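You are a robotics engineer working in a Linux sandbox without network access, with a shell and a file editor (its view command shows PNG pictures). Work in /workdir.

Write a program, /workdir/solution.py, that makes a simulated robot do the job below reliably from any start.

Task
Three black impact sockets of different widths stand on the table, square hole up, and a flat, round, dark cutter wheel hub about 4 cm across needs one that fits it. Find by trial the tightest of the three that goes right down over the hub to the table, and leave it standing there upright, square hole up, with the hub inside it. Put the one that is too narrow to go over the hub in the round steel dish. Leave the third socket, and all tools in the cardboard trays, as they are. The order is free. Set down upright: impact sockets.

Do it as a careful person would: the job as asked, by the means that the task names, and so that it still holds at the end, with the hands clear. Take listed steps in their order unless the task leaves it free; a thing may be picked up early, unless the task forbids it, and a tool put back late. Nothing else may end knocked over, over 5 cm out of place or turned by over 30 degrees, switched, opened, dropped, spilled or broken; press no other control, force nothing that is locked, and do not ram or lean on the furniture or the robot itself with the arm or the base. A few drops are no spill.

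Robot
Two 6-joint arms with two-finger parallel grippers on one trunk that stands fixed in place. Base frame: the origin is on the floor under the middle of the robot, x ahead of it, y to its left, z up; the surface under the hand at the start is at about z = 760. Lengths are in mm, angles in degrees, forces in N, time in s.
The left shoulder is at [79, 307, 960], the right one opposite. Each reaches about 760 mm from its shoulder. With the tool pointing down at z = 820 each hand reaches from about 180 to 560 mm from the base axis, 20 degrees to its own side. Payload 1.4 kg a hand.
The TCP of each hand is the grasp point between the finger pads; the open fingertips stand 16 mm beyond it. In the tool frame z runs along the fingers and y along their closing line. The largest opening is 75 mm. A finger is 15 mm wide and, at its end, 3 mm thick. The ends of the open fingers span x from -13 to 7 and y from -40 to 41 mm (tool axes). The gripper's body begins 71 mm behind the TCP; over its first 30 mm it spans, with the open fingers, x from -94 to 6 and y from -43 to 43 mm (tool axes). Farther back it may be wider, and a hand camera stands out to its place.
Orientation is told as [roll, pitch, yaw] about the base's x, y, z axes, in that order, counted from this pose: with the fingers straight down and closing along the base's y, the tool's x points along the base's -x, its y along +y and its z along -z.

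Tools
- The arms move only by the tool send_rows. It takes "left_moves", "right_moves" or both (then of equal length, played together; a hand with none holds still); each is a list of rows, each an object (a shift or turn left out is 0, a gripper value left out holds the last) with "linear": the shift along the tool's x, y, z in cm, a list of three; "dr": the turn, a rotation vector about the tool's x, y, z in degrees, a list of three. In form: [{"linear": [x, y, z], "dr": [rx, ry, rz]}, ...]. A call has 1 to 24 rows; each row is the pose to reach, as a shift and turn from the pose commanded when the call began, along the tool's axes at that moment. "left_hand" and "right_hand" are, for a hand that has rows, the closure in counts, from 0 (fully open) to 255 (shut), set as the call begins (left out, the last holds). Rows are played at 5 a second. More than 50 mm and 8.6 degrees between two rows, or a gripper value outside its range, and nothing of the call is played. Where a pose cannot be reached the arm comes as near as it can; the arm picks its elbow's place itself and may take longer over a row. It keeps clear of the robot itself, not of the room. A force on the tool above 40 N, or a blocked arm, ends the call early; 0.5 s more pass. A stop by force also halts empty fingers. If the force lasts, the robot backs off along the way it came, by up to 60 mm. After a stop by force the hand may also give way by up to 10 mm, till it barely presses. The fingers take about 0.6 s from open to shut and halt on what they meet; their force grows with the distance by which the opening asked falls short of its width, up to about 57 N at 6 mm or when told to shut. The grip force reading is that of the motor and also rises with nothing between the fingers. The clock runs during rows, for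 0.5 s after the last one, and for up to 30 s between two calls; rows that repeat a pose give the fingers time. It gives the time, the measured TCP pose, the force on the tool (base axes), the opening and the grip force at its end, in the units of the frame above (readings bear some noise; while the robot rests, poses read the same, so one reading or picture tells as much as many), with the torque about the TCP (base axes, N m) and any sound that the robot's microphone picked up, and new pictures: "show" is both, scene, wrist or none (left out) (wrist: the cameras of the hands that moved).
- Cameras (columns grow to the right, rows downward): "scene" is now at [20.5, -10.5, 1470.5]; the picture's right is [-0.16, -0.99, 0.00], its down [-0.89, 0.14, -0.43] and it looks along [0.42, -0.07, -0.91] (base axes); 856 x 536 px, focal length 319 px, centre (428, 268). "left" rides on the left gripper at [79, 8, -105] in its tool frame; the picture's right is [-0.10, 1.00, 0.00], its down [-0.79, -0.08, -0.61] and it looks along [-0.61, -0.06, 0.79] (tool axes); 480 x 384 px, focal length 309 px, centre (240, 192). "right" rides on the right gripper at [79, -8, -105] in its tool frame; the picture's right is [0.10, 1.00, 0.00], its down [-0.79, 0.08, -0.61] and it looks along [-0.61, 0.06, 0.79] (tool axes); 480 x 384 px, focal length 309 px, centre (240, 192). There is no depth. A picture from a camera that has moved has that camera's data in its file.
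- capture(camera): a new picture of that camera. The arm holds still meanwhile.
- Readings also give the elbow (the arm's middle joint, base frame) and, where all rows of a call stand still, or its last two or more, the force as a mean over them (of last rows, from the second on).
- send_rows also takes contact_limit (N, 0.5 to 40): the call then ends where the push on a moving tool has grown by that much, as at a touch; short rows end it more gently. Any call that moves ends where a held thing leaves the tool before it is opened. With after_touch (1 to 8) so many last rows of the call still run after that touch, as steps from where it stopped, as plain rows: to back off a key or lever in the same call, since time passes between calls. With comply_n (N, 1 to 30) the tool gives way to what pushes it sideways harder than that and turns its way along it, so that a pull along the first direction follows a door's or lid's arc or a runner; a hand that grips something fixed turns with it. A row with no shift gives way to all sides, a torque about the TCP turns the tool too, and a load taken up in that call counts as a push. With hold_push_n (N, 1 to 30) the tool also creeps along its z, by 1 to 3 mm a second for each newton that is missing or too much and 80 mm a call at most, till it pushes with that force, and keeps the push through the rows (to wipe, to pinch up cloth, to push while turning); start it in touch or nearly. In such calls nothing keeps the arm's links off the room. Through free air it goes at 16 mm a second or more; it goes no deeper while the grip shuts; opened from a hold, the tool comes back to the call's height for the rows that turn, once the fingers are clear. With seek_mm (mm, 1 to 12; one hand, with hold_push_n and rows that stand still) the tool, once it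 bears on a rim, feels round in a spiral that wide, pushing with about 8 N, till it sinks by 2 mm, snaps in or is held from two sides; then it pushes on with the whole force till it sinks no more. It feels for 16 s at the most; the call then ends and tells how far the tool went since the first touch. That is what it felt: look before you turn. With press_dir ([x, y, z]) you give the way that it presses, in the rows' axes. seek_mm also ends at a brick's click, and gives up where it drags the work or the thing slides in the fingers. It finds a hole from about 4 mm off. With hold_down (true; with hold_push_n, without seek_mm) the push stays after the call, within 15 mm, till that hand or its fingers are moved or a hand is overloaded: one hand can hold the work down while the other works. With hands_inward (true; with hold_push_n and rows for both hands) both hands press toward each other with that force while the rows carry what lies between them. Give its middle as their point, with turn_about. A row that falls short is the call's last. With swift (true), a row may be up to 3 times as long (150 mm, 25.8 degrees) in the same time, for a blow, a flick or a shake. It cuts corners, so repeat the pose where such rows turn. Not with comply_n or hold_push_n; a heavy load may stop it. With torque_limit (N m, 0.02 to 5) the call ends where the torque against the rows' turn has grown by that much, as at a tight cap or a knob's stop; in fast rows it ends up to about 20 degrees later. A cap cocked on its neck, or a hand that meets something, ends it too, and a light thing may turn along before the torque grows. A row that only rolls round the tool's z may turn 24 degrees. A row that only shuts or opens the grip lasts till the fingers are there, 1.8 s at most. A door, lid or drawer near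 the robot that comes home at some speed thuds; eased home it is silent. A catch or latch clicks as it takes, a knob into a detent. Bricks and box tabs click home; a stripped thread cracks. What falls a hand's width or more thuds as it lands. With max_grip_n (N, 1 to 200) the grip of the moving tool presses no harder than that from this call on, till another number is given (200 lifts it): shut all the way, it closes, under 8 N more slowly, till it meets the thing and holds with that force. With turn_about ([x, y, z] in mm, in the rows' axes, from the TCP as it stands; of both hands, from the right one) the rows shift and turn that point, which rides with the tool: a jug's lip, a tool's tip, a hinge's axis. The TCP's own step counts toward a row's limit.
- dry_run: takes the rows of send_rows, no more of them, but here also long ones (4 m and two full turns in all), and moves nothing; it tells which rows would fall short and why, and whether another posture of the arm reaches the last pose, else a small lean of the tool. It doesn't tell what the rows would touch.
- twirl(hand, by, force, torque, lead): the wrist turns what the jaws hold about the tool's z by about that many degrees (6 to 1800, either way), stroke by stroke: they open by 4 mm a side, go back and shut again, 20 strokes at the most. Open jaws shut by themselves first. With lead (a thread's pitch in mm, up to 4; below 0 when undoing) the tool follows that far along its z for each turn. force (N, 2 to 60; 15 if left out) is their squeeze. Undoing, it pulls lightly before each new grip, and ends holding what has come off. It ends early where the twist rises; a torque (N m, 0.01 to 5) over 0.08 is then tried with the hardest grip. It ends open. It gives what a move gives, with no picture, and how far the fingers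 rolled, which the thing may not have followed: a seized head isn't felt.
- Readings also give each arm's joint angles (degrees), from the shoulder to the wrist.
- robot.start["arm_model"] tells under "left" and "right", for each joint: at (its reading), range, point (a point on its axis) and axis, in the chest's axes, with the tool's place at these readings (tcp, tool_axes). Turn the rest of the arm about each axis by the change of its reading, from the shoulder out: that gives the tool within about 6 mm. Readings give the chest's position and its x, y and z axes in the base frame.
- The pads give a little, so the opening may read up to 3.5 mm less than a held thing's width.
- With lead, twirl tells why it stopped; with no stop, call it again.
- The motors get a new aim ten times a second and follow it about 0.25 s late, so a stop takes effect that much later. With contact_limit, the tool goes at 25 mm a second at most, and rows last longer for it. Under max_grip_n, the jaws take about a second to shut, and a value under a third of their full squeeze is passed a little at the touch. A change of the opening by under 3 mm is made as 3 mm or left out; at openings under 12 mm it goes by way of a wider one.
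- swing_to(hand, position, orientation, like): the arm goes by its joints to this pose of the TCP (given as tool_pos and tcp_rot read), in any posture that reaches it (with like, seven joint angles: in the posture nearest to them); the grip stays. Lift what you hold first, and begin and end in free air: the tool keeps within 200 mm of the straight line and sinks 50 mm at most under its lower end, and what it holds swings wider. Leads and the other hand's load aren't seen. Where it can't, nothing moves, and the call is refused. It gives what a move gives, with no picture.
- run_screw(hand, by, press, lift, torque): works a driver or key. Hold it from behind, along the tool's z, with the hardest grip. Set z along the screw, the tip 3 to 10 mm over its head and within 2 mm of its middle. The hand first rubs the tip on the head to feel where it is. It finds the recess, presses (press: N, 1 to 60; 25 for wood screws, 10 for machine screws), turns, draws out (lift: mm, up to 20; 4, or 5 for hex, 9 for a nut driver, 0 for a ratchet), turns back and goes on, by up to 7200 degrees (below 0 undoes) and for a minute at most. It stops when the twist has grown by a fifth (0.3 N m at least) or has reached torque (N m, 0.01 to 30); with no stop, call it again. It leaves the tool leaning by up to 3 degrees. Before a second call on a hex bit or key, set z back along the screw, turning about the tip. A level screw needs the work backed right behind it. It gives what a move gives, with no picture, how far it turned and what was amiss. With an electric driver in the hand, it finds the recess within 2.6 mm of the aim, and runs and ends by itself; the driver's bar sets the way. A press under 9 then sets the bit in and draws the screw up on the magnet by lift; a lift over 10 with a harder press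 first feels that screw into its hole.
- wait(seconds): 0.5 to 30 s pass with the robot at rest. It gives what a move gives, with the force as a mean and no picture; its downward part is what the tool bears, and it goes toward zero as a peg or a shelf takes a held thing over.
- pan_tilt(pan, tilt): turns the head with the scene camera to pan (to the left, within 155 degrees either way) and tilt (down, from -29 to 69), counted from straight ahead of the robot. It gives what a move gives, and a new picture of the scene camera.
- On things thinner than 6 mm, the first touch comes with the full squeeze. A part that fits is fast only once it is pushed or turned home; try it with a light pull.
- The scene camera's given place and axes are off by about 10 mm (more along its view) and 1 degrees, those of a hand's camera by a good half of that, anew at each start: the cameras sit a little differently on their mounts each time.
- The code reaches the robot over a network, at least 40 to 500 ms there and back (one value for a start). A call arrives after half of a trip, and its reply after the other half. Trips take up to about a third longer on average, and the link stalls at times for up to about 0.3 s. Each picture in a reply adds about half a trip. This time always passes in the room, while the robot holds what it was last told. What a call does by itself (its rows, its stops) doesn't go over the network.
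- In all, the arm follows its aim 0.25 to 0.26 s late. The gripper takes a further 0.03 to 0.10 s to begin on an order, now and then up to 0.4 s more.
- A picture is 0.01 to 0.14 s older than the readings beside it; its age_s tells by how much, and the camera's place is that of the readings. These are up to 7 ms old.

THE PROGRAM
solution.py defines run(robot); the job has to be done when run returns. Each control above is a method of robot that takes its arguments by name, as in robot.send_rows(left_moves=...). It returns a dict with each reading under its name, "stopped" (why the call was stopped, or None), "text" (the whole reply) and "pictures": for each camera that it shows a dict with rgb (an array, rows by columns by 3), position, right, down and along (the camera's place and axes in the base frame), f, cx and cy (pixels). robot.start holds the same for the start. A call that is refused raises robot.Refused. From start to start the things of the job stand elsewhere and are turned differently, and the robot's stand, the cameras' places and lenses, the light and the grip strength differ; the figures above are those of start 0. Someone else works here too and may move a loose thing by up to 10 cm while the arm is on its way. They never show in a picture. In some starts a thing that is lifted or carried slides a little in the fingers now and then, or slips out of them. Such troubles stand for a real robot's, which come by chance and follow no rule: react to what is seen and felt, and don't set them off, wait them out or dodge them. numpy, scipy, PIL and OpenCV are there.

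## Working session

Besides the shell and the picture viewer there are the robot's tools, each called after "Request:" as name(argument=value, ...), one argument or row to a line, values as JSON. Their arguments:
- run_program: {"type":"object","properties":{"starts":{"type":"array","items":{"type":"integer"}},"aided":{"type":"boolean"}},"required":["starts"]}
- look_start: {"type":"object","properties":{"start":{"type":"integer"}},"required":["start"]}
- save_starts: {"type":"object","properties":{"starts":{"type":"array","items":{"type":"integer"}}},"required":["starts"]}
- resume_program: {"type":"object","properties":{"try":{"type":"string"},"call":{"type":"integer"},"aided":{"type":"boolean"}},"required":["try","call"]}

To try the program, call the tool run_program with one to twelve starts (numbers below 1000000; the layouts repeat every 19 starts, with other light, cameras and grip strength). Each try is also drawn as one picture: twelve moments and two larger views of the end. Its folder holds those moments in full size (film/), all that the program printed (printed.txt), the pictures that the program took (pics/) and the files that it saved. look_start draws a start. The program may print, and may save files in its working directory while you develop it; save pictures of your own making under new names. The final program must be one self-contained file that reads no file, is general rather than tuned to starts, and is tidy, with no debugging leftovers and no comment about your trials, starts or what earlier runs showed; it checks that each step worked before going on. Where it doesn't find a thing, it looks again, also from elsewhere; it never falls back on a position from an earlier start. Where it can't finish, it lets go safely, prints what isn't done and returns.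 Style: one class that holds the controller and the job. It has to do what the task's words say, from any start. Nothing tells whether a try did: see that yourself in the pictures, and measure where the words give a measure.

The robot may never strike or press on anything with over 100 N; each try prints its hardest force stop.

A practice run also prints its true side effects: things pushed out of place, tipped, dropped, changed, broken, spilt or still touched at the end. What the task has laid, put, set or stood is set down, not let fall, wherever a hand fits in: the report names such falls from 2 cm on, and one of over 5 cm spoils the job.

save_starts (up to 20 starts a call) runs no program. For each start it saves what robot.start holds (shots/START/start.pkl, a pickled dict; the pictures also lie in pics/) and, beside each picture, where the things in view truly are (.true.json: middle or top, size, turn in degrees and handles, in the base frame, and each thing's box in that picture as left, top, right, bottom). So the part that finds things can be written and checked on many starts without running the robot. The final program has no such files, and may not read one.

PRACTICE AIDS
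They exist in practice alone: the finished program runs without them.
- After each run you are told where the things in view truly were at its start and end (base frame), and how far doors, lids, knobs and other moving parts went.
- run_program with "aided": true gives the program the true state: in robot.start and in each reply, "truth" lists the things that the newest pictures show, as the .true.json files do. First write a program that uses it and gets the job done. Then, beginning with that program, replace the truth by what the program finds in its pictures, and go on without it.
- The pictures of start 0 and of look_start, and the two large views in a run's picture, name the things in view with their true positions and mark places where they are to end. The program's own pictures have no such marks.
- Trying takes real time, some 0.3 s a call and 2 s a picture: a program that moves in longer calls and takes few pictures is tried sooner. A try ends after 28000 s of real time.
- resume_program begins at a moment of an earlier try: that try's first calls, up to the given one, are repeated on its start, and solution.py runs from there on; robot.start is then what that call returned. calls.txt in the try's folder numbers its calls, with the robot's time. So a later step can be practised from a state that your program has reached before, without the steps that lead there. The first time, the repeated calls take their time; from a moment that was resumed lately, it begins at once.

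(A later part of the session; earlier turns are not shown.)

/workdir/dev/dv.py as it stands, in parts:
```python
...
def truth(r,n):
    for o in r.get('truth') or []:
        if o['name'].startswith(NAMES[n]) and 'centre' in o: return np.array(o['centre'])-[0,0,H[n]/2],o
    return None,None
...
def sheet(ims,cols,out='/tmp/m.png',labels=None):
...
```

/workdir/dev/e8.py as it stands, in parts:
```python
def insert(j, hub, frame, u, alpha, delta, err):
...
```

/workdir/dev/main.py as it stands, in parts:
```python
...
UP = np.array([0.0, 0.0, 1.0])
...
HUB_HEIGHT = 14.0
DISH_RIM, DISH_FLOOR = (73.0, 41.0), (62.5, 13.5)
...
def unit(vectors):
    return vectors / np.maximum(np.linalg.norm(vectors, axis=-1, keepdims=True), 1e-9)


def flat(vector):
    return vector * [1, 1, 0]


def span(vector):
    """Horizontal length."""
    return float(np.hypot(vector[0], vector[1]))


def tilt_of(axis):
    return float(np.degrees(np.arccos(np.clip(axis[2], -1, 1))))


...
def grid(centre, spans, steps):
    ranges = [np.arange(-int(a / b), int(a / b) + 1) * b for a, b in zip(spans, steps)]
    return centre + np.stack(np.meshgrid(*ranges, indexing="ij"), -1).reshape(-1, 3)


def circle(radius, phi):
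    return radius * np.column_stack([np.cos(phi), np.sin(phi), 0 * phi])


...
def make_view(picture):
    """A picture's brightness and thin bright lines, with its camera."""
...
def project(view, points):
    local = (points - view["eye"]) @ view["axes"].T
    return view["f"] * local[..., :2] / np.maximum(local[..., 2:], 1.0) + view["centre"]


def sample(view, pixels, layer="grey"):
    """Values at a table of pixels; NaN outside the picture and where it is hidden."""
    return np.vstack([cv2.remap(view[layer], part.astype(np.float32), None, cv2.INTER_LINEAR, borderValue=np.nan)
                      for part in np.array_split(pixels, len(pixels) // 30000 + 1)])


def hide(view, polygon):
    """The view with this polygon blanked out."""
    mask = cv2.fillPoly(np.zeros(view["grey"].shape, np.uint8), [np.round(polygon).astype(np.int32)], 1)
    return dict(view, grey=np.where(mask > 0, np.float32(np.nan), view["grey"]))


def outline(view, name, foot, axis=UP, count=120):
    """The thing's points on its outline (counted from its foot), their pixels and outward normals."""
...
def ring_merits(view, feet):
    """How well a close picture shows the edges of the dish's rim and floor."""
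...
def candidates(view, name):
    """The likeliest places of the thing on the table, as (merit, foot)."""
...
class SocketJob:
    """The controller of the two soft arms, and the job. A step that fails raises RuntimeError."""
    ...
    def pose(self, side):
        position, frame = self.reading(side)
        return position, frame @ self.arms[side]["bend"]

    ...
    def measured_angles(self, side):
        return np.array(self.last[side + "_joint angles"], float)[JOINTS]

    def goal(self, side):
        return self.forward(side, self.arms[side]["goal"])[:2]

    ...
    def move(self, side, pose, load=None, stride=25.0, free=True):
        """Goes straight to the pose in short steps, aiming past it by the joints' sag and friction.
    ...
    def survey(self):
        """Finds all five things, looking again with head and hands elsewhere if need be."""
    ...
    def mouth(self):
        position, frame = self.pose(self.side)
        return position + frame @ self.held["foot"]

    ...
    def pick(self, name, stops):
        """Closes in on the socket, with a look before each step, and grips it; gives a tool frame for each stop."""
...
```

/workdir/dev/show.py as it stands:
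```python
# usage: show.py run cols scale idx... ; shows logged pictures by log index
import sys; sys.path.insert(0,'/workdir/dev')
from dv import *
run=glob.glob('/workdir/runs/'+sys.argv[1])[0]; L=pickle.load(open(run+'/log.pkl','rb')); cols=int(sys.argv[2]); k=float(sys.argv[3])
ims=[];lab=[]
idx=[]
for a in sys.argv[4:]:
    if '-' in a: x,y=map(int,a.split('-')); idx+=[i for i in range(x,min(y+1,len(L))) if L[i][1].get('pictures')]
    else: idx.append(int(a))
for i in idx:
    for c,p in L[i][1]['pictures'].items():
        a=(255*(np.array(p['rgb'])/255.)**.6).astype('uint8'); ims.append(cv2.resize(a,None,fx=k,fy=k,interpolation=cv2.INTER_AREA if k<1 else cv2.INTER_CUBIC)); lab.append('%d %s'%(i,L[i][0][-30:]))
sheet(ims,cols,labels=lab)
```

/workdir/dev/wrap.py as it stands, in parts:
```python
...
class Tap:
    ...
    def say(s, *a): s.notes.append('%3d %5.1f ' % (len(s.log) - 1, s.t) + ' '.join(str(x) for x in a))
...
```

```bash
cd /workdir; cat > dev/settle.py <<'E'
import sys; sys.path.insert(0,'/workdir/dev')
from dv import *
from scipy.spatial.transform import Rotation as Rot
np.set_printoptions(formatter={'float':lambda x:'%6.1f'%x})
FD=np.diag([-1.,1,-1])
L=pickle.load(open(glob.glob('runs/'+sys.argv[1])[0]+'/log.pkl','rb'))
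def rd(r,s): return np.array(r[s+'_tool_pos']),Rot.from_euler('xyz',r[s+'_tcp_rot'],degrees=True).as_matrix()@FD
def cam(p): return np.array(p['position']),Rot.from_matrix([p['right'],p['down'],p['along']]).as_matrix()
M={}
for s in('left','right'):
    p,F=rd(L[0][1],s); e,A=cam(L[0][1]['pictures'][s]); M[s]=(F.T@(e-p),A@F)
last=L[0][1]
for i,(t,r) in enumerate(L):
    if 'left_tool_pos' in r: last=r; continue
    if not int(sys.argv[2])<=i<=int(sys.argv[3]): continue
    s=r['kw']['camera']; e,A=cam(r['pictures'][s]); F=M[s][1].T@A; F=F.T; p=e-F@M[s][0]; p0,F0=rd(last,s)
    h=r.get('held'); tr=truth(r,h['name'])[0] if h else None
    print(i,'read',p0,'cam-read',p-p0,Rot.from_matrix(F@F0.T).as_rotvec(degrees=True),'q3 %.0f'%last[s+'_joint angles'][3],'' if tr is None else 'read-true %s'%(p-(tr+[0,0,38])),'age',r['pictures'][s]['age_s'])
E
python dev/settle.py 015_start8 20 96; python dev/settle.py 015_start27 20 50; python dev/show.py 015_start8 4 0.7 27 33 37 38
```

```text
21 read [ 679.3 -152.4  812.5] cam-read [   1.0   -0.2    0.2] [   0.2   -0.3    0.0] q3 67  age 0.021
23 read [ 712.8 -150.5  799.2] cam-read [   1.8   -0.0    2.0] [   0.2   -0.4   -0.0] q3 50  age 0.025
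25 read [ 720.0 -150.7  781.1] cam-read [   1.7   -0.2    1.7] [   0.2   -0.4   -0.0] q3 41  age 0.026
27 read [ 724.6 -149.3  787.1] cam-read [   0.4   -0.3   -0.7] [   0.1   -0.0    0.0] q3 40 read-true [  15.0    0.4  -11.6] age 0.034
33 read [ 732.5 -147.4  836.8] cam-read [   1.1    0.0    1.9] [   0.1   -0.4    0.1] q3 27 read-true [  21.6    2.6  -18.3] age 0.044
37 read [ 689.7 -110.6  850.6] cam-read [  -3.4   -1.6   -7.3] [  -0.2    0.8    0.0] q3 65 read-true [  52.3   15.8   44.3] age 0.032
38 read [ 689.7 -110.6  850.6] cam-read [  -8.4   -2.9  -14.4] [  -0.6    2.0    0.1] q3 65 read-true [  47.3   14.5   37.2] age 0.046
57 read [ 724.2 -148.3  796.8] cam-read [  -1.7   -0.5   -3.9] [  -0.1    0.4   -0.0] q3 33 read-true [  20.5    2.2   -5.1] age 0.035
62 read [ 718.0 -149.4  811.5] cam-read [   1.2   -0.6    1.8] [   0.1   -0.3   -0.1] q3 26 read-true [  27.2    5.0   -6.7] age 0.028
64 read [ 713.8 -121.3  818.9] cam-read [   0.5    0.3    1.4] [   0.2   -0.4    0.1] q3 30 read-true [  37.3    7.0   11.3] age 0.025
71 read [ 723.7 -149.2  797.0] cam-read [   0.7   -0.6    0.8] [   0.1   -0.3   -0.0] q3 29 read-true [  25.4    4.2   -0.2] age 0.028
76 read [ 717.9 -152.0  816.6] cam-read [   1.2    0.5    4.5] [   0.2   -0.6    0.0] q3 26 read-true [  26.1    4.5   -5.9] age 0.041
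78 read [ 715.1 -121.5  830.1] cam-read [   0.8    0.7    2.3] [   0.1   -0.4    0.0] q3 29 read-true [  35.9    6.2   10.4] age 0.048
94 read [ 722.5 -151.0  796.1] cam-read [   0.1   -0.6   -0.6] [   0.1   -0.1    0.0] q3 29 read-true [  22.6    4.4   -2.5] age 0.032
21 read [ 679.6 -153.6  812.6] cam-read [  -0.5   -0.3   -0.1] [  -0.0   -0.0   -0.2] q3 67  age 0.042
23 read [ 712.2 -147.4  799.8] cam-read [   0.4   -0.6    0.2] [   0.1   -0.2   -0.0] q3 49  age 0.017
25 read [ 721.1 -149.2  782.2] cam-read [  -0.1   -0.4   -1.4] [   0.0   -0.1   -0.1] q3 40  age 0.048
27 read [ 725.6 -150.1  785.8] cam-read [  -0.4   -0.3   -0.3] [  -0.0    0.0    0.0] q3 37  age 0.03
29 read [ 724.7 -149.6  782.5] cam-read [  -0.4   -0.3   -0.6] [  -0.0   -0.0   -0.1] q3 37 read-true [  14.3    1.1  -16.1] age 0.031
35 read [ 725.7 -149.1  811.3] cam-read [   0.1   -0.2   -0.5] [   0.0   -0.1   -0.1] q3 30 read-true [  25.8    5.7  -13.2] age 0.034
39 read [ 665.5 -113.5  798.2] cam-read [  -7.5   -2.6  -10.1] [  -0.4    1.4   -0.1] q3 65 read-true [  11.0    1.9  -14.9] age 0.041
44 read [ 658.0  -47.1  828.4] cam-read [  -0.1   -0.7    0.1] [   0.0    0.0   -0.1] q3 61 read-true [  10.9    0.2  -14.5] age 0.027
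46 read [ 657.3  -48.5  822.3] cam-read [  -0.5   -0.3   -0.2] [  -0.0   -0.0    0.0] q3 62 read-true [  10.8   -0.8  -14.9] age 0.019
48 read [ 657.4  -48.1  818.0] cam-read [  -0.2   -0.4   -0.4] [  -0.1   -0.0   -0.0] q3 61 read-true [  11.2   -0.5  -15.4] age 0.031
49 read [ 657.4  -48.1  818.0] cam-read [  -0.2   -0.4   -0.4] [  -0.1   -0.0   -0.0] q3 61 read-true [  11.2   -0.5  -15.4] age 0.036
```

View /tmp/m.png

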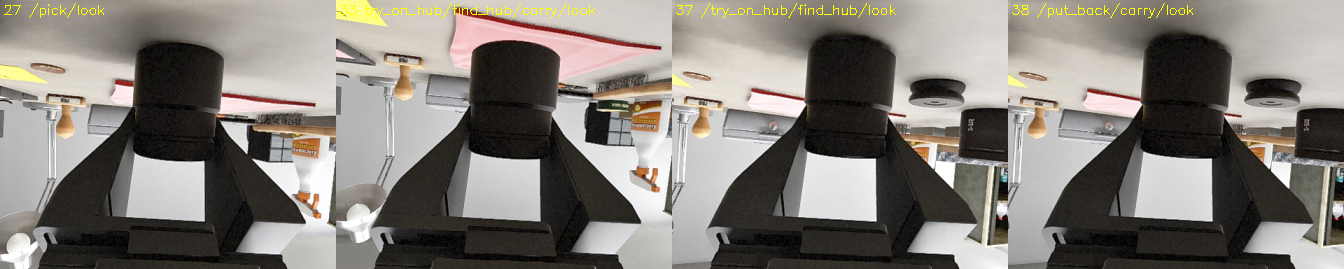

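```bash
cd /workdir; cat > dev/e9.py <<'E'

STRAIGHTEST_ELBOW = 5.0
def _run(self):
    self.survey()
    hub, dish = self.places["hub"], self.places["dish"]
    global STRAIGHTEST_ELBOW
    self.arms['right']['limits'][2,0] = 28
    frames = self.pick("narrow", [hub + HUB_HEIGHT * UP, dish + DISH_FLOOR[1] * UP])
    side = self.side
    arm = self.arms[side]
    arm['limits'][2,0] = 5
    p0, F = self.goal(side)
    sh = arm['points'][0]; way = unit(flat(p0 - sh))
    def at(r): return flat(sh) + r * way + 900 * UP, F
    def rep(tag):
        self.robot.capture(camera=side)
        tr = self.robot.truth['narrow']
        self.robot.say('X', tag, 'q', self.measured_angles(side)[1:4], 'goal', arm['goal'][1:4], 'r %.0f z %.0f' % (span(self.pose(side)[0] - sh), self.pose(side)[0][2]), 'read-true r %.0f z %.0f' % ((self.mouth() - tr[0]) @ way, (self.mouth() - tr[0])[2]), 'tilt', tr[1], '%.1f' % tilt_of(self.pose(side)[1] @ self.held['axis']))
    self.move(side, at(640), stride=12)
    for r in (640, 660, 675, 685, 692, 698, 702, 698, 685, 660, 640, 698, 640):
        try: self.move(side, at(r), stride=30)
        except RuntimeError as e: self.robot.say('X', r, e)
        rep(r)
        for k in range(2):
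            self.last = self.robot.wait(seconds=1.0 + 2 * k); rep('   ')
SocketJob.run = _run
E
cat dev/main.py dev/wrap.py dev/e9.py > solution.py
```

```text
(no output)
```

Request:
run_program(
  starts=[27],
  aided=true,
)

```text
start 27: the program ran to its end; ended at 158 s after 114 calls; force stops 0; side effects: socket is still touched; picture: runs/016_start27/film.png
truly, at the start (base frame, mm): large impact socket middle [690.0, 70.0, 788.0], turned -90.0 degrees; cutter wheel hub middle [650.0, -50.0, 767.0], turned -90.0 degrees; loose impact socket middle [710.0, -150.0, 788.0], turned -90.0 degrees; dish top [660.0, -300.0, 774.0], turned -90.0 degrees; giant impact socket middle [650.0, 220.0, 802.0], turned -90.0 degrees; steel parts dish middle [660.0, -300.0, 781.0], turned -90.0 degrees
truly, at the end (base frame, mm): large impact socket middle [690.0, 70.0, 788.0], turned -90.0 degrees; cutter wheel hub middle [650.0, -50.0, 767.0], turned -90.0 degrees; loose impact socket middle [719.0, -149.0, 898.0], turned -89.0 degrees; dish top [660.0, -300.0, 774.0], turned -90.0 degrees; giant impact socket middle [650.0, 220.0, 802.0], turned -90.0 degrees; steel parts dish middle [660.0, -300.0, 781.0], turned -90.0 degrees; microfibre cloth middle [912.0, -82.0, 763.0], its own corners [[798.0, 36.0, 763.0], [793.0, -189.0, 763.0], [1019.0, -195.0, 763.0], [1024.0, 29.0, 764.0]], 100% lying open; lot ticket middle [830.0, -330.0, 760.0], turned -90.0 degrees; rubber stamp middle [1010.0, -280.0, 799.0], turned -90.0 degrees; wire brush middle [900.0, 120.0, 780.0], turned 0.0 degrees; ink pad middle [1020.0, -410.0, 768.0], turned -90.0 degrees; steel bench block middle [820.0, 250.0, 771.0], turned -90.0 degrees; pliers handle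 middle [1079.0, 51.0, 764.0], turned to 1.2 degrees (shut 0.0, open 32.0)
truly, parts that move: vice screw bar turns from 0 (shut) to 200 (open) degrees: 0 at the start, 0 to 0 on the way, 0 at the end; pliers handle turns from 0 (shut) to 32 (open) degrees: 1.2 at the start, 1.2 to 1.2 on the way, 1.2 at the end
```

```bash
cd /workdir; grep ' X \|picked\|EXC' runs/016_start27/notes.txt | sed -E 's/ +/ /g'
```

```text
 30 38.4 picked eye [-3.0 8.1 2.8] bend [-3.2 -4.6 2.8] bias [ 27.6 12.0 -13.5] w 44.9
 42 51.0 X 640 q [51.0 64.0 11.4] goal [51.1 63.8 11.4] r 639 z 899 read-true r 11 z -12 tilt 0 0.8
 44 53.4 X q [51.0 64.0 11.4] goal [51.1 63.8 11.4] r 639 z 899 read-true r 11 z -12 tilt 0 0.8
 46 58.0 X q [51.0 64.1 11.4] goal [51.1 63.8 11.4] r 639 z 899 read-true r 11 z -12 tilt 1 0.8
 48 59.8 X 660 q [56.2 51.8 16.9] goal [57.2 52.4 16.7] r 663 z 915 read-true r 14 z -12 tilt 1 2.3
 50 62.2 X q [56.2 51.8 16.9] goal [57.2 52.4 16.7] r 663 z 915 read-true r 14 z -12 tilt 1 2.3
 52 66.6 X q [56.2 51.8 16.9] goal [57.2 52.4 16.7] r 662 z 914 read-true r 14 z -12 tilt 1 2.2
 54 68.4 X 675 q [64.1 40.6 23.6] goal [63.2 41.0 22.1] r 671 z 888 read-true r 9 z -22 tilt 1 1.1
 56 70.9 X q [64.2 39.6 23.7] goal [63.2 41.0 22.1] r 673 z 894 read-true r 15 z -11 tilt 2 0.4
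 58 75.3 X q [64.2 39.7 23.6] goal [63.2 41.0 22.1] r 673 z 894 read-true r 14 z -10 tilt 2 0.5
 60 77.1 X 685 q [70.2 27.3 29.5] goal [69.1 29.4 27.8] r 684 z 898 read-true r 6 z -33 tilt 2 0.3
 62 79.5 X q [72.3 27.0 29.5] goal [69.1 29.4 27.8] r 682 z 875 read-true r 25 z -8 tilt 3 1.7
 64 83.9 X q [72.2 27.1 29.4] goal [69.1 29.4 27.8] r 682 z 876 read-true r 25 z -7 tilt 3 1.7
 66 85.8 X 692 q [78.4 25.4 37.5] goal [88.5 5.0 47.8] r 647 z 799 read-true r 16 z -13 tilt 14 14.1
 68 88.2 X q [80.1 22.2 37.8] goal [88.5 5.0 47.8] r 652 z 800 read-true r 24 z -6 tilt 14 12.9
 70 92.7 X q [80.0 22.4 37.6] goal [88.5 5.0 47.8] r 652 z 800 read-true r 24 z -6 tilt 14 12.9
 72 95.5 EXC /move RuntimeError('the right arm cannot reach that far')
 72 95.5 X 698 the right arm cannot reach that far
 73 95.5 X 698 q [77.9 18.4 37.2] goal [80.2 14.3 39.1] r 672 z 851 read-true r 31 z 14 tilt 11 6.4
 75 97.9 X q [77.9 18.7 37.7] goal [80.2 14.3 39.1] r 669 z 848 read-true r 10 z -10 tilt 8 7.2
 77 102.4 X q [78.0 18.6 37.7] goal [80.2 14.3 39.1] r 669 z 848 read-true r 10 z -10 tilt 8 7.2
 78 104.0 EXC /move RuntimeError('the right arm cannot reach that far')
 78 104.0 X 702 the right arm cannot reach that far
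 79 104.0 X 702 q [75.7 19.2 33.6] goal [78.9 13.8 36.5] r 685 z 880 read-true r 16 z 6 tilt 5 1.5
 81 106.5 X q [77.3 18.5 35.1] goal [78.9 13.8 36.5] r 680 z 863 read-true r 9 z -11 tilt 5 3.8
 83 110.9 X q [77.3 18.4 35.1] goal [78.9 13.8 36.5] r 680 z 864 read-true r 9 z -10 tilt 5 3.7
 83 110.9 EXC /move RuntimeError('the right arm cannot reach that far')
 83 110.9 X 698 the right arm cannot reach that far
 84 110.9 X 698 q [77.3 18.4 35.1] goal [78.9 13.8 36.5] r 680 z 864 read-true r 9 z -10 tilt 5 3.7
 86 114.0 X q [77.3 18.3 35.1] goal [78.9 13.8 36.5] r 680 z 864 read-true r 10 z -11 tilt 5 3.6
 88 118.4 X q [77.3 18.2 35.1] goal [78.9 13.8 36.5] r 680 z 864 read-true r 9 z -11 tilt 5 3.6
 90 120.1 X 685 q [74.2 18.1 34.7] goal [76.9 13.1 37.0] r 686 z 903 read-true r 16 z 7 tilt 5 0.4
 92 122.6 X q [74.3 17.8 36.1] goal [76.9 13.1 37.0] r 683 z 900 read-true r 4 z -12 tilt 2 1.1
 94 127.1 X q [74.3 17.7 36.1] goal [76.9 13.1 37.0] r 682 z 900 read-true r 4 z -13 tilt 2 1.1
 94 127.1 EXC /move RuntimeError('the right arm cannot reach that far')
 94 127.1 X 660 the right arm cannot reach that far
 95 127.1 X 660 q [74.3 17.7 36.1] goal [76.9 13.1 37.0] r 682 z 900 read-true r 4 z -13 tilt 2 1.1
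 97 130.2 X q [74.3 17.6 36.1] goal [76.9 13.1 37.0] r 683 z 901 read-true r 4 z -12 tilt 2 1.0
 99 134.6 X q [74.3 17.6 36.1] goal [76.9 13.1 37.0] r 683 z 901 read-true r 5 z -13 tilt 2 0.9
 99 134.6 EXC /move RuntimeError('the right arm cannot reach that far')
 99 134.6 X 640 the right arm cannot reach that far
100 134.6 X 640 q [74.3 17.6 36.1] goal [76.9 13.1 37.0] r 683 z 901 read-true r 5 z -13 tilt 2 0.9
102 137.7 X q [74.3 17.5 36.1] goal [76.9 13.1 37.0] r 683 z 902 read-true r 4 z -12 tilt 2 0.9
104 142.3 X q [74.3 17.4 36.1] goal [76.9 13.1 37.0] r 683 z 902 read-true r 4 z -13 tilt 2 0.8
104 142.3 EXC /move RuntimeError('the right arm cannot reach that far')
104 142.3 X 698 the right arm cannot reach that far
105 142.3 X 698 q [74.3 17.4 36.1] goal [76.9 13.1 37.0] r 683 z 902 read-true r 4 z -13 tilt 2 0.8
107 145.3 X q [74.3 17.4 36.1] goal [76.9 13.1 37.0] r 683 z 902 read-true r 4 z -13 tilt 2 0.8
109 149.7 X q [74.5 17.0 36.4] goal [76.9 13.1 37.0] r 683 z 901 read-true r 3 z -13 tilt 2 0.9
109 149.7 EXC /move RuntimeError('the right arm cannot reach that far')
109 149.7 X 640 the right arm cannot reach that far
110 149.7 X 640 q [74.5 17.0 36.4] goal [76.9 13.1 37.0] r 683 z 901 read-true r 3 z -13 tilt 2 0.9
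112 152.8 X q [75.1 15.9 36.9] goal [76.9 13.1 37.0] r 683 z 902 read-true r 5 z -12 tilt 2 0.9
114 157.3 X q [75.0 16.0 36.9] goal [76.9 13.1 37.0] r 683 z 901 read-true r 4 z -13 tilt 2 1.0
```

```bash
cd /workdir; grep -v 'locate\|inhand\|hub rel' runs/015_start14/notes.txt | sed -E 's/ +/ /g' | cut -c1-210; python dev/slips.py '015*' | cut -c1-150 | head -40
```

```text
 9 10.0 survey {'dish': [9.0, 21.0, 0.0], 'wide': [25.0, 17.0, 0.0], 'middle': [18.0, 15.0, 0.0], 'narrow': [13.0, 17.0, 0.0], 'hub': [16.0, 16.0, 0.0]}
 9 10.0 plan right pitch 44 [13, 35, 9]
 18 21.5 plan right pitch 44 [13, 35, 9]
 28 32.0 picked eye [-7.1 7.0 3.5] bend [-0.0 6.3 0.0] bias [-16.0 -3.8 22.1] w 47.9
 34 38.2 EXC /try_on_hub/find_hub/carry/move/swing RuntimeError('the socket left the fingers')
 35 39.0 EXC /survey/park/move/swing RuntimeError('stopped (right hand): the held thing left the tool; the commanded pose is now the measured one')
 45 51.5 survey {'dish': [10.0, 21.0, 0.0], 'wide': [25.0, 17.0, 0.0], 'middle': [18.0, 15.0, 0.0], 'narrow': [14.0, 17.0, 0.0], 'hub': [16.0, 16.0, 0.0]}
 45 51.5 plan right pitch 44 [7, 35, 9]
 55 63.8 plan right pitch 44 [7, 35, 9]
 65 74.2 picked eye [-7.1 7.2 3.5] bend [ 1.2 5.6 -1.0] bias [-18.4 -0.1 21.5] w 47.9
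 77 84.6 hub none, true [ 6.8 -9.4 12.4]
 83 89.2 hub none, true [-3.0 -4.0 1.2]
 89 94.8 trial False [ 4.9 4.7 12.7] true [505.0 2.0 775.0] 4 hub [502.0 2.0 760.0]
104 109.3 EXC /put_in_dish RuntimeError('the dish is not where it was')
130 136.5 stood True aim [520.6 -53.1 781.5] true {'middle': ([540.0, 120.0, 760.0], 0), 'narrow': ([531.0, -67.0, 760.0], 0)}
138 145.8 survey {'dish': [9.0, 21.0, 0.0], 'wide': [25.0, 17.0, 0.0], 'middle': [18.0, 15.0, 0.0], 'narrow': [14.0, 17.0, 0.0], 'hub': [16.0, 16.0, 0.0]}
138 145.8 plan right pitch 44 [17, 35, 9]
148 158.0 plan right pitch 44 [17, 35, 9]
158 168.4 picked eye [-7.1 7.2 3.5] bend [ 0.1 6.1 -0.0] bias [-17.5 -1.0 21.7] w 48.7
193 203.1 stood True aim [ 516.5 -248.0 795.2] true {'middle': ([540.0, 120.0, 760.0], 0), 'narrow': ([521.0, -252.0, 774.0], 0)}
204 220.6 EXC /survey RuntimeError('not found: dish, narrow')
211 236.2 survey {'dish': [23.0, 11.0, 0.0], 'wide': [33.0, 11.0, 0.0], 'middle': [28.0, 8.0, 0.0], 'narrow': [28.0, 5.0, -0.0], 'hub': [26.0, 8.0, 0.0]}
211 236.2 plan left pitch 44 [-19, -32]
221 248.1 plan left pitch 44 [-19, -32]
232 259.5 picked eye [-4.3 -2.7 0.9] bend [-0.6 -1.1 0.5] bias [-23.0 -9.3 -4.2] w 58.0
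256 279.8 trial True [1.7 0.1 2.9] true [504.0 2.0 762.0] 2 hub [505.0 1.0 760.0]
276 301.5 stood True aim [510.6 0.7 757.8] true {'middle': ([508.0, 0.0, 760.0], 0), 'narrow': ([521.0, -252.0, 774.0], 0)}
291 323.7 EXC /survey RuntimeError('not found: dish, narrow')
298 339.2 survey {'dish': [22.0, 11.0, 0.0], 'wide': [33.0, 11.0, 0.0], 'middle': [26.0, 9.0, 0.0], 'narrow': [29.0, 7.0, -0.0], 'hub': [26.0, 8.0, 0.0]}
== /015_start14 right 33 /try_on_hub/find_hub/carry/move/swing
   29 swing t33.0 [560.0 -86.2 834.6] p50.3 w 47.9 g 57.1 [-0.9 -0.3 -6.4]  
   30 swing t34.1 [561.5 -85.3 849.5] p50.7 w 47.9 g 56.7 [ 0.4  0.5 -8.3]  
   31 true [('narrow', array([562.0, -99.0, 786.0]), 0), ('middle', array([540.0, 120.0, 760.0]), 0)]
   32 swing t35.6 [541.7 -66.6 849.9] p50.5 w 47.9 g 56.9 [ 7.1  3.7 -7.2]  
   33 swing t36.7 [529.3 -38.0 877.4] p55.4 w 49.0 g 0.1 [ 3.8  2.3 -1.4]  
   34 wait t38.2 [533.3 -35.9 883.6] p56.9 w 0.0 g 44.1 [-1.5 -1.6 -1.1]  
   35 swing t39.0 [533.2 -36.1 883.1] p56.8 w 0.0 g 43.3 [-0.8 -0.9 -0.5] stopped (right hand): the held thing left the tool; the commanded pose is no
   36 swing t40.1 [516.0 -47.5 889.8] p56.6 w 0.0 g 43.9 [ 6.0  4.7 -2.1]  
   37 swing t41.1 [499.5 -59.3 899.2] p56.5 w 0.0 g 43.8 [ 5.4  4.3 -1.1]  
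```

```bash
cd /workdir; python - <<'E'
import sys; sys.path.insert(0,'/workdir/dev')
from dv import *
import main as M
L=pickle.load(open('runs/015_start14/log.pkl','rb'))
ims=[];lab=[]
for i in range(89,212):
    t,r=L[i]
    if 'scene' in (r.get('pictures') or {}) and r['call']=='pan_tilt':
        v=M.make_view(r['pictures']['scene']); c=sorted(M.candidates(v,'dish'),key=lambda f:-f[0])[:2]
        print(i,r['kw'],[(round(float(m),2),f[:2].tolist()) for m,f in c])
        if i in(138,196,204): 
            px=M.project(v,np.array([520,-230,780.])).astype(int); a=np.array(r['pictures']['scene']['rgb'])[max(px[1]-48,0):px[1]+48,px[0]-60:px[0]+60]; ims.append(cv2.resize(a,None,fx=4,fy=4,interpolation=cv2.INTER_CUBIC)); lab.append(str(i))
    if 'put_in_dish' in t and r['call']=='capture':
        print(i,t[-40:],truth(r,'narrow')[0])
        if t.endswith('put_in_dish/look') : ims.append(np.array(r['pictures']['right']['rgb'])); lab.append(str(i))
sheet(ims[:6],3,labels=lab)
E
```

```text
94 /put_in_dish/carry/look [505.   2. 813.]
104 /put_in_dish/look [ 500. -235.  814.]
138 {'pan': 0, 'tilt': 55} [(0.36, [519.0, -229.0]), (0.2, [727.0, 617.0])]
163 /put_in_dish/carry/look [532. -66. 815.]
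171 /put_in_dish/look [ 501. -237.  815.]
172 /put_in_dish/carry/look [ 501. -237.  815.]
174 /put_in_dish/look [ 507. -254.  803.]
189 /put_in_dish/stand/look [ 521. -253.  775.]
200 {'pan': 0, 'tilt': 55} [(0.21, [727.0, 617.0]), (0.21, [521.0, -229.0])]
203 {'pan': 20, 'tilt': 50} [(0.23, [512.0, -219.0]), (0.2, [718.0, 622.0])]
204 {'pan': -20, 'tilt': 50} [(0.24, [532.0, -239.0]), (0.22, [900.0, 120.0])]
207 {'pan': 0, 'tilt': 55} [(0.2, [520.0, -230.0]), (0.19, [788.0, 616.0])]
210 {'pan': 20, 'tilt': 50} [(0.21, [716.0, 622.0]), (0.19, [511.0, -219.0])]
211 {'pan': -20, 'tilt': 50} [(0.26, [533.0, -239.0]), (0.21, [900.0, 119.0])]
```

View /tmp/m.png

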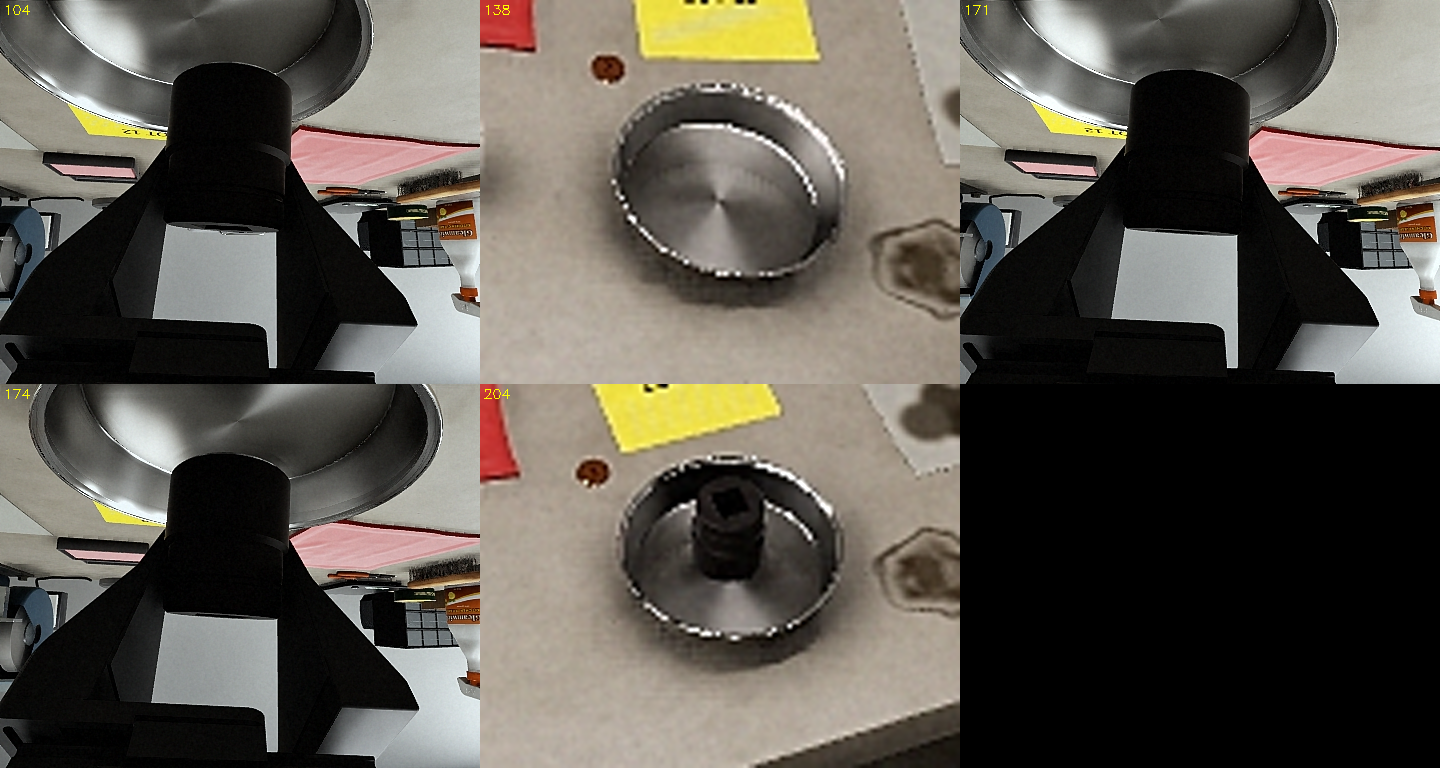

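```bash
cd /workdir; cat > dev/dishstat.py <<'E'
import sys; sys.path.insert(0,'/workdir/dev')
from dv import *
import main as M
for run in sorted(glob.glob('/workdir/runs/01[345]*')):
    try: L=pickle.load(open(run+'/log.pkl','rb'))
    except Exception: continue
    D=[truth(r,'dish')[0] for t,r in L if truth(r,'dish')[0] is not None][0]
    for i,(t,r) in enumerate(L):
        if t.endswith('put_in_dish/look'):
            s=r['kw']['camera']; v=dict(M.make_view(r['pictures'][s]),**r['view']); h=r['held']; p,F=r['pose']; mouth=p+F@h['foot']
            v=M.hide(v,M.outline(v,'narrow',mouth,F@h['axis'])[1])
            n=truth(r,'narrow')[0]; exp=mouth+D-n
            feet=M.grid(exp+[4,-4,1],(100,100,4),(3,3,4)); m=M.ring_merits(v,feet); b=feet[m.argmax()]
            far=np.linalg.norm((feet-exp)[:,:2],axis=1)>20
            print(run[-11:],i,'best %.2f'%m.max(),(b-exp).round(),'false %.2f'%m[far].max(),'off',(n-D).round())
E
python dev/dishstat.py
```

```text
/014_start1 81 best 0.41 [-2. -1.  5.] false 0.33 off [-2.  7. 60.]
014_start10 65 best 0.45 [-5. -4.  1.] false 0.34 off [-3.  7. 57.]
/014_start3 67 best 0.46 [ 1. -1.  1.] false 0.35 off [-1.  2. 54.]
/014_start5 64 best 0.50 [-5.  2.  1.] false 0.35 off [-3.  3. 60.]
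/014_start6 127 best 0.42 [ 1. -1.  1.] false 0.32 off [-2.  1. 55.]
/014_start7 67 best 0.48 [4. 2. 1.] false 0.33 off [-1. -3. 56.]
/014_start9 64 best 0.45 [ 4. -1.  1.] false 0.35 off [ 2.  2. 54.]
015_start10 65 best 0.44 [-5. -4.  1.] false 0.31 off [-2.  6. 57.]
015_start12 85 best 0.46 [10.  2.  1.] false 0.32 off [-1.  2. 60.]
015_start13 91 best 0.45 [ 1. -1.  1.] false 0.33 off [ 3. -1. 54.]
015_start14 104 best 0.36 [-5. -7.  5.] false 0.27 off [-10.  15.  54.]
015_start14 171 best 0.45 [-8. -7.  5.] false 0.29 off [-9. 13. 55.]
015_start14 174 best 0.39 [ -8. -10.   1.] false 0.36 off [-3. -4. 43.]
015_start16 65 best 0.46 [4. 2. 1.] false 0.31 off [-3. -2. 58.]
015_start17 65 best 0.42 [ 1. -1.  1.] false 0.29 off [-5.  4. 56.]
015_start18 81 best 0.47 [ 4.  5. -3.] false 0.36 off [-6. -3. 56.]
/015_start5 66 best 0.47 [-5. -1.  5.] false 0.28 off [-10.   1.  53.]
```

```bash
cd /workdir; cat > dev/scenestat.py <<'E'
import sys; sys.path.insert(0,'/workdir/dev')
from dv import *
import main as M
from multiprocessing import Pool
def rings(view,feet,k=1.0,sc=30):
    phi,merits=np.linspace(0,2*np.pi,48,endpoint=False),[]
    for radius,height in ((M.DISH_RIM[0]+1.5,M.DISH_RIM[1]),(M.DISH_RIM[0]-1.5,M.DISH_RIM[1]),M.DISH_FLOOR):
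        px=M.project(view,feet[:,None]+M.circle(radius,phi)+height*M.UP)
        al=k*M.unit(np.roll(px,1,1)-np.roll(px,-1,1))
        a,l=[np.clip(np.abs(M.sample(view,px+w)-M.sample(view,px-w))/sc,0,1) for w in(al[...,::-1]*[1,-1],al)]
        merits.append(np.nansum(a-l,1)/48)
    return np.mean(merits,0)
def one(run):
    out=[]
    try: L=pickle.load(open(run+'/log.pkl','rb'))
    except Exception: return out
    D=[truth(r,'dish')[0] for t,r in L if truth(r,'dish')[0] is not None]
    if not D: return out
    D=D[0]; seen=set()
    for i,(t,r) in enumerate(L):
        if r.get('call')!='pan_tilt': continue
        n=truth(r,'narrow')[0]; inside=n is not None and np.linalg.norm((n-D)[:2])<50
        key=(inside,r['kw']['pan'])
        if key in seen: continue
        seen.add(key)
        v=M.make_view(r['pictures']['scene']); c=M.candidates(v,'dish')
        row=[(m,rings(v,M.grid(f,(2,2,0),(1,1,1))).max(),np.linalg.norm((f-D)[:2])<45) for m,f in c]
        T=[x for x in row if x[2]]; F=[x for x in row if not x[2]]
        out.append((run[-11:],inside,r['kw']['pan'],max(T)[:2] if T else (0,0),max(x[0] for x in F),max(x[1] for x in F),max(x[0]+x[1] for x in F)))
    return out
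if __name__=='__main__':
    R=sum(Pool(4).map(one,sorted(glob.glob('/workdir/runs/00[78]*')+glob.glob('/workdir/runs/01[045]*'))),[])
    for ins in(False,True):
        A=np.array([(*x[3],sum(x[3]),*x[4:]) for x in R if x[1]==ins]); print(ins,len(A),'true min',A[:,:3].min(0),'med',np.median(A[:,:3],0),'false max',A[:,3:].max(0))
E
nproc; time python dev/scenestat.py
```

```text
2
False 26 true min [0.36 0.37 0.76] med [0.41 0.42 0.83] false max [0.24 0.18 0.37]
True 23 true min [0.21 0.3  0.6 ] med [0.33 0.37 0.72] false max [0.24 0.2  0.4 ]
real	0m8.943s
user	0m16.785s
sys	0m0.621s
```

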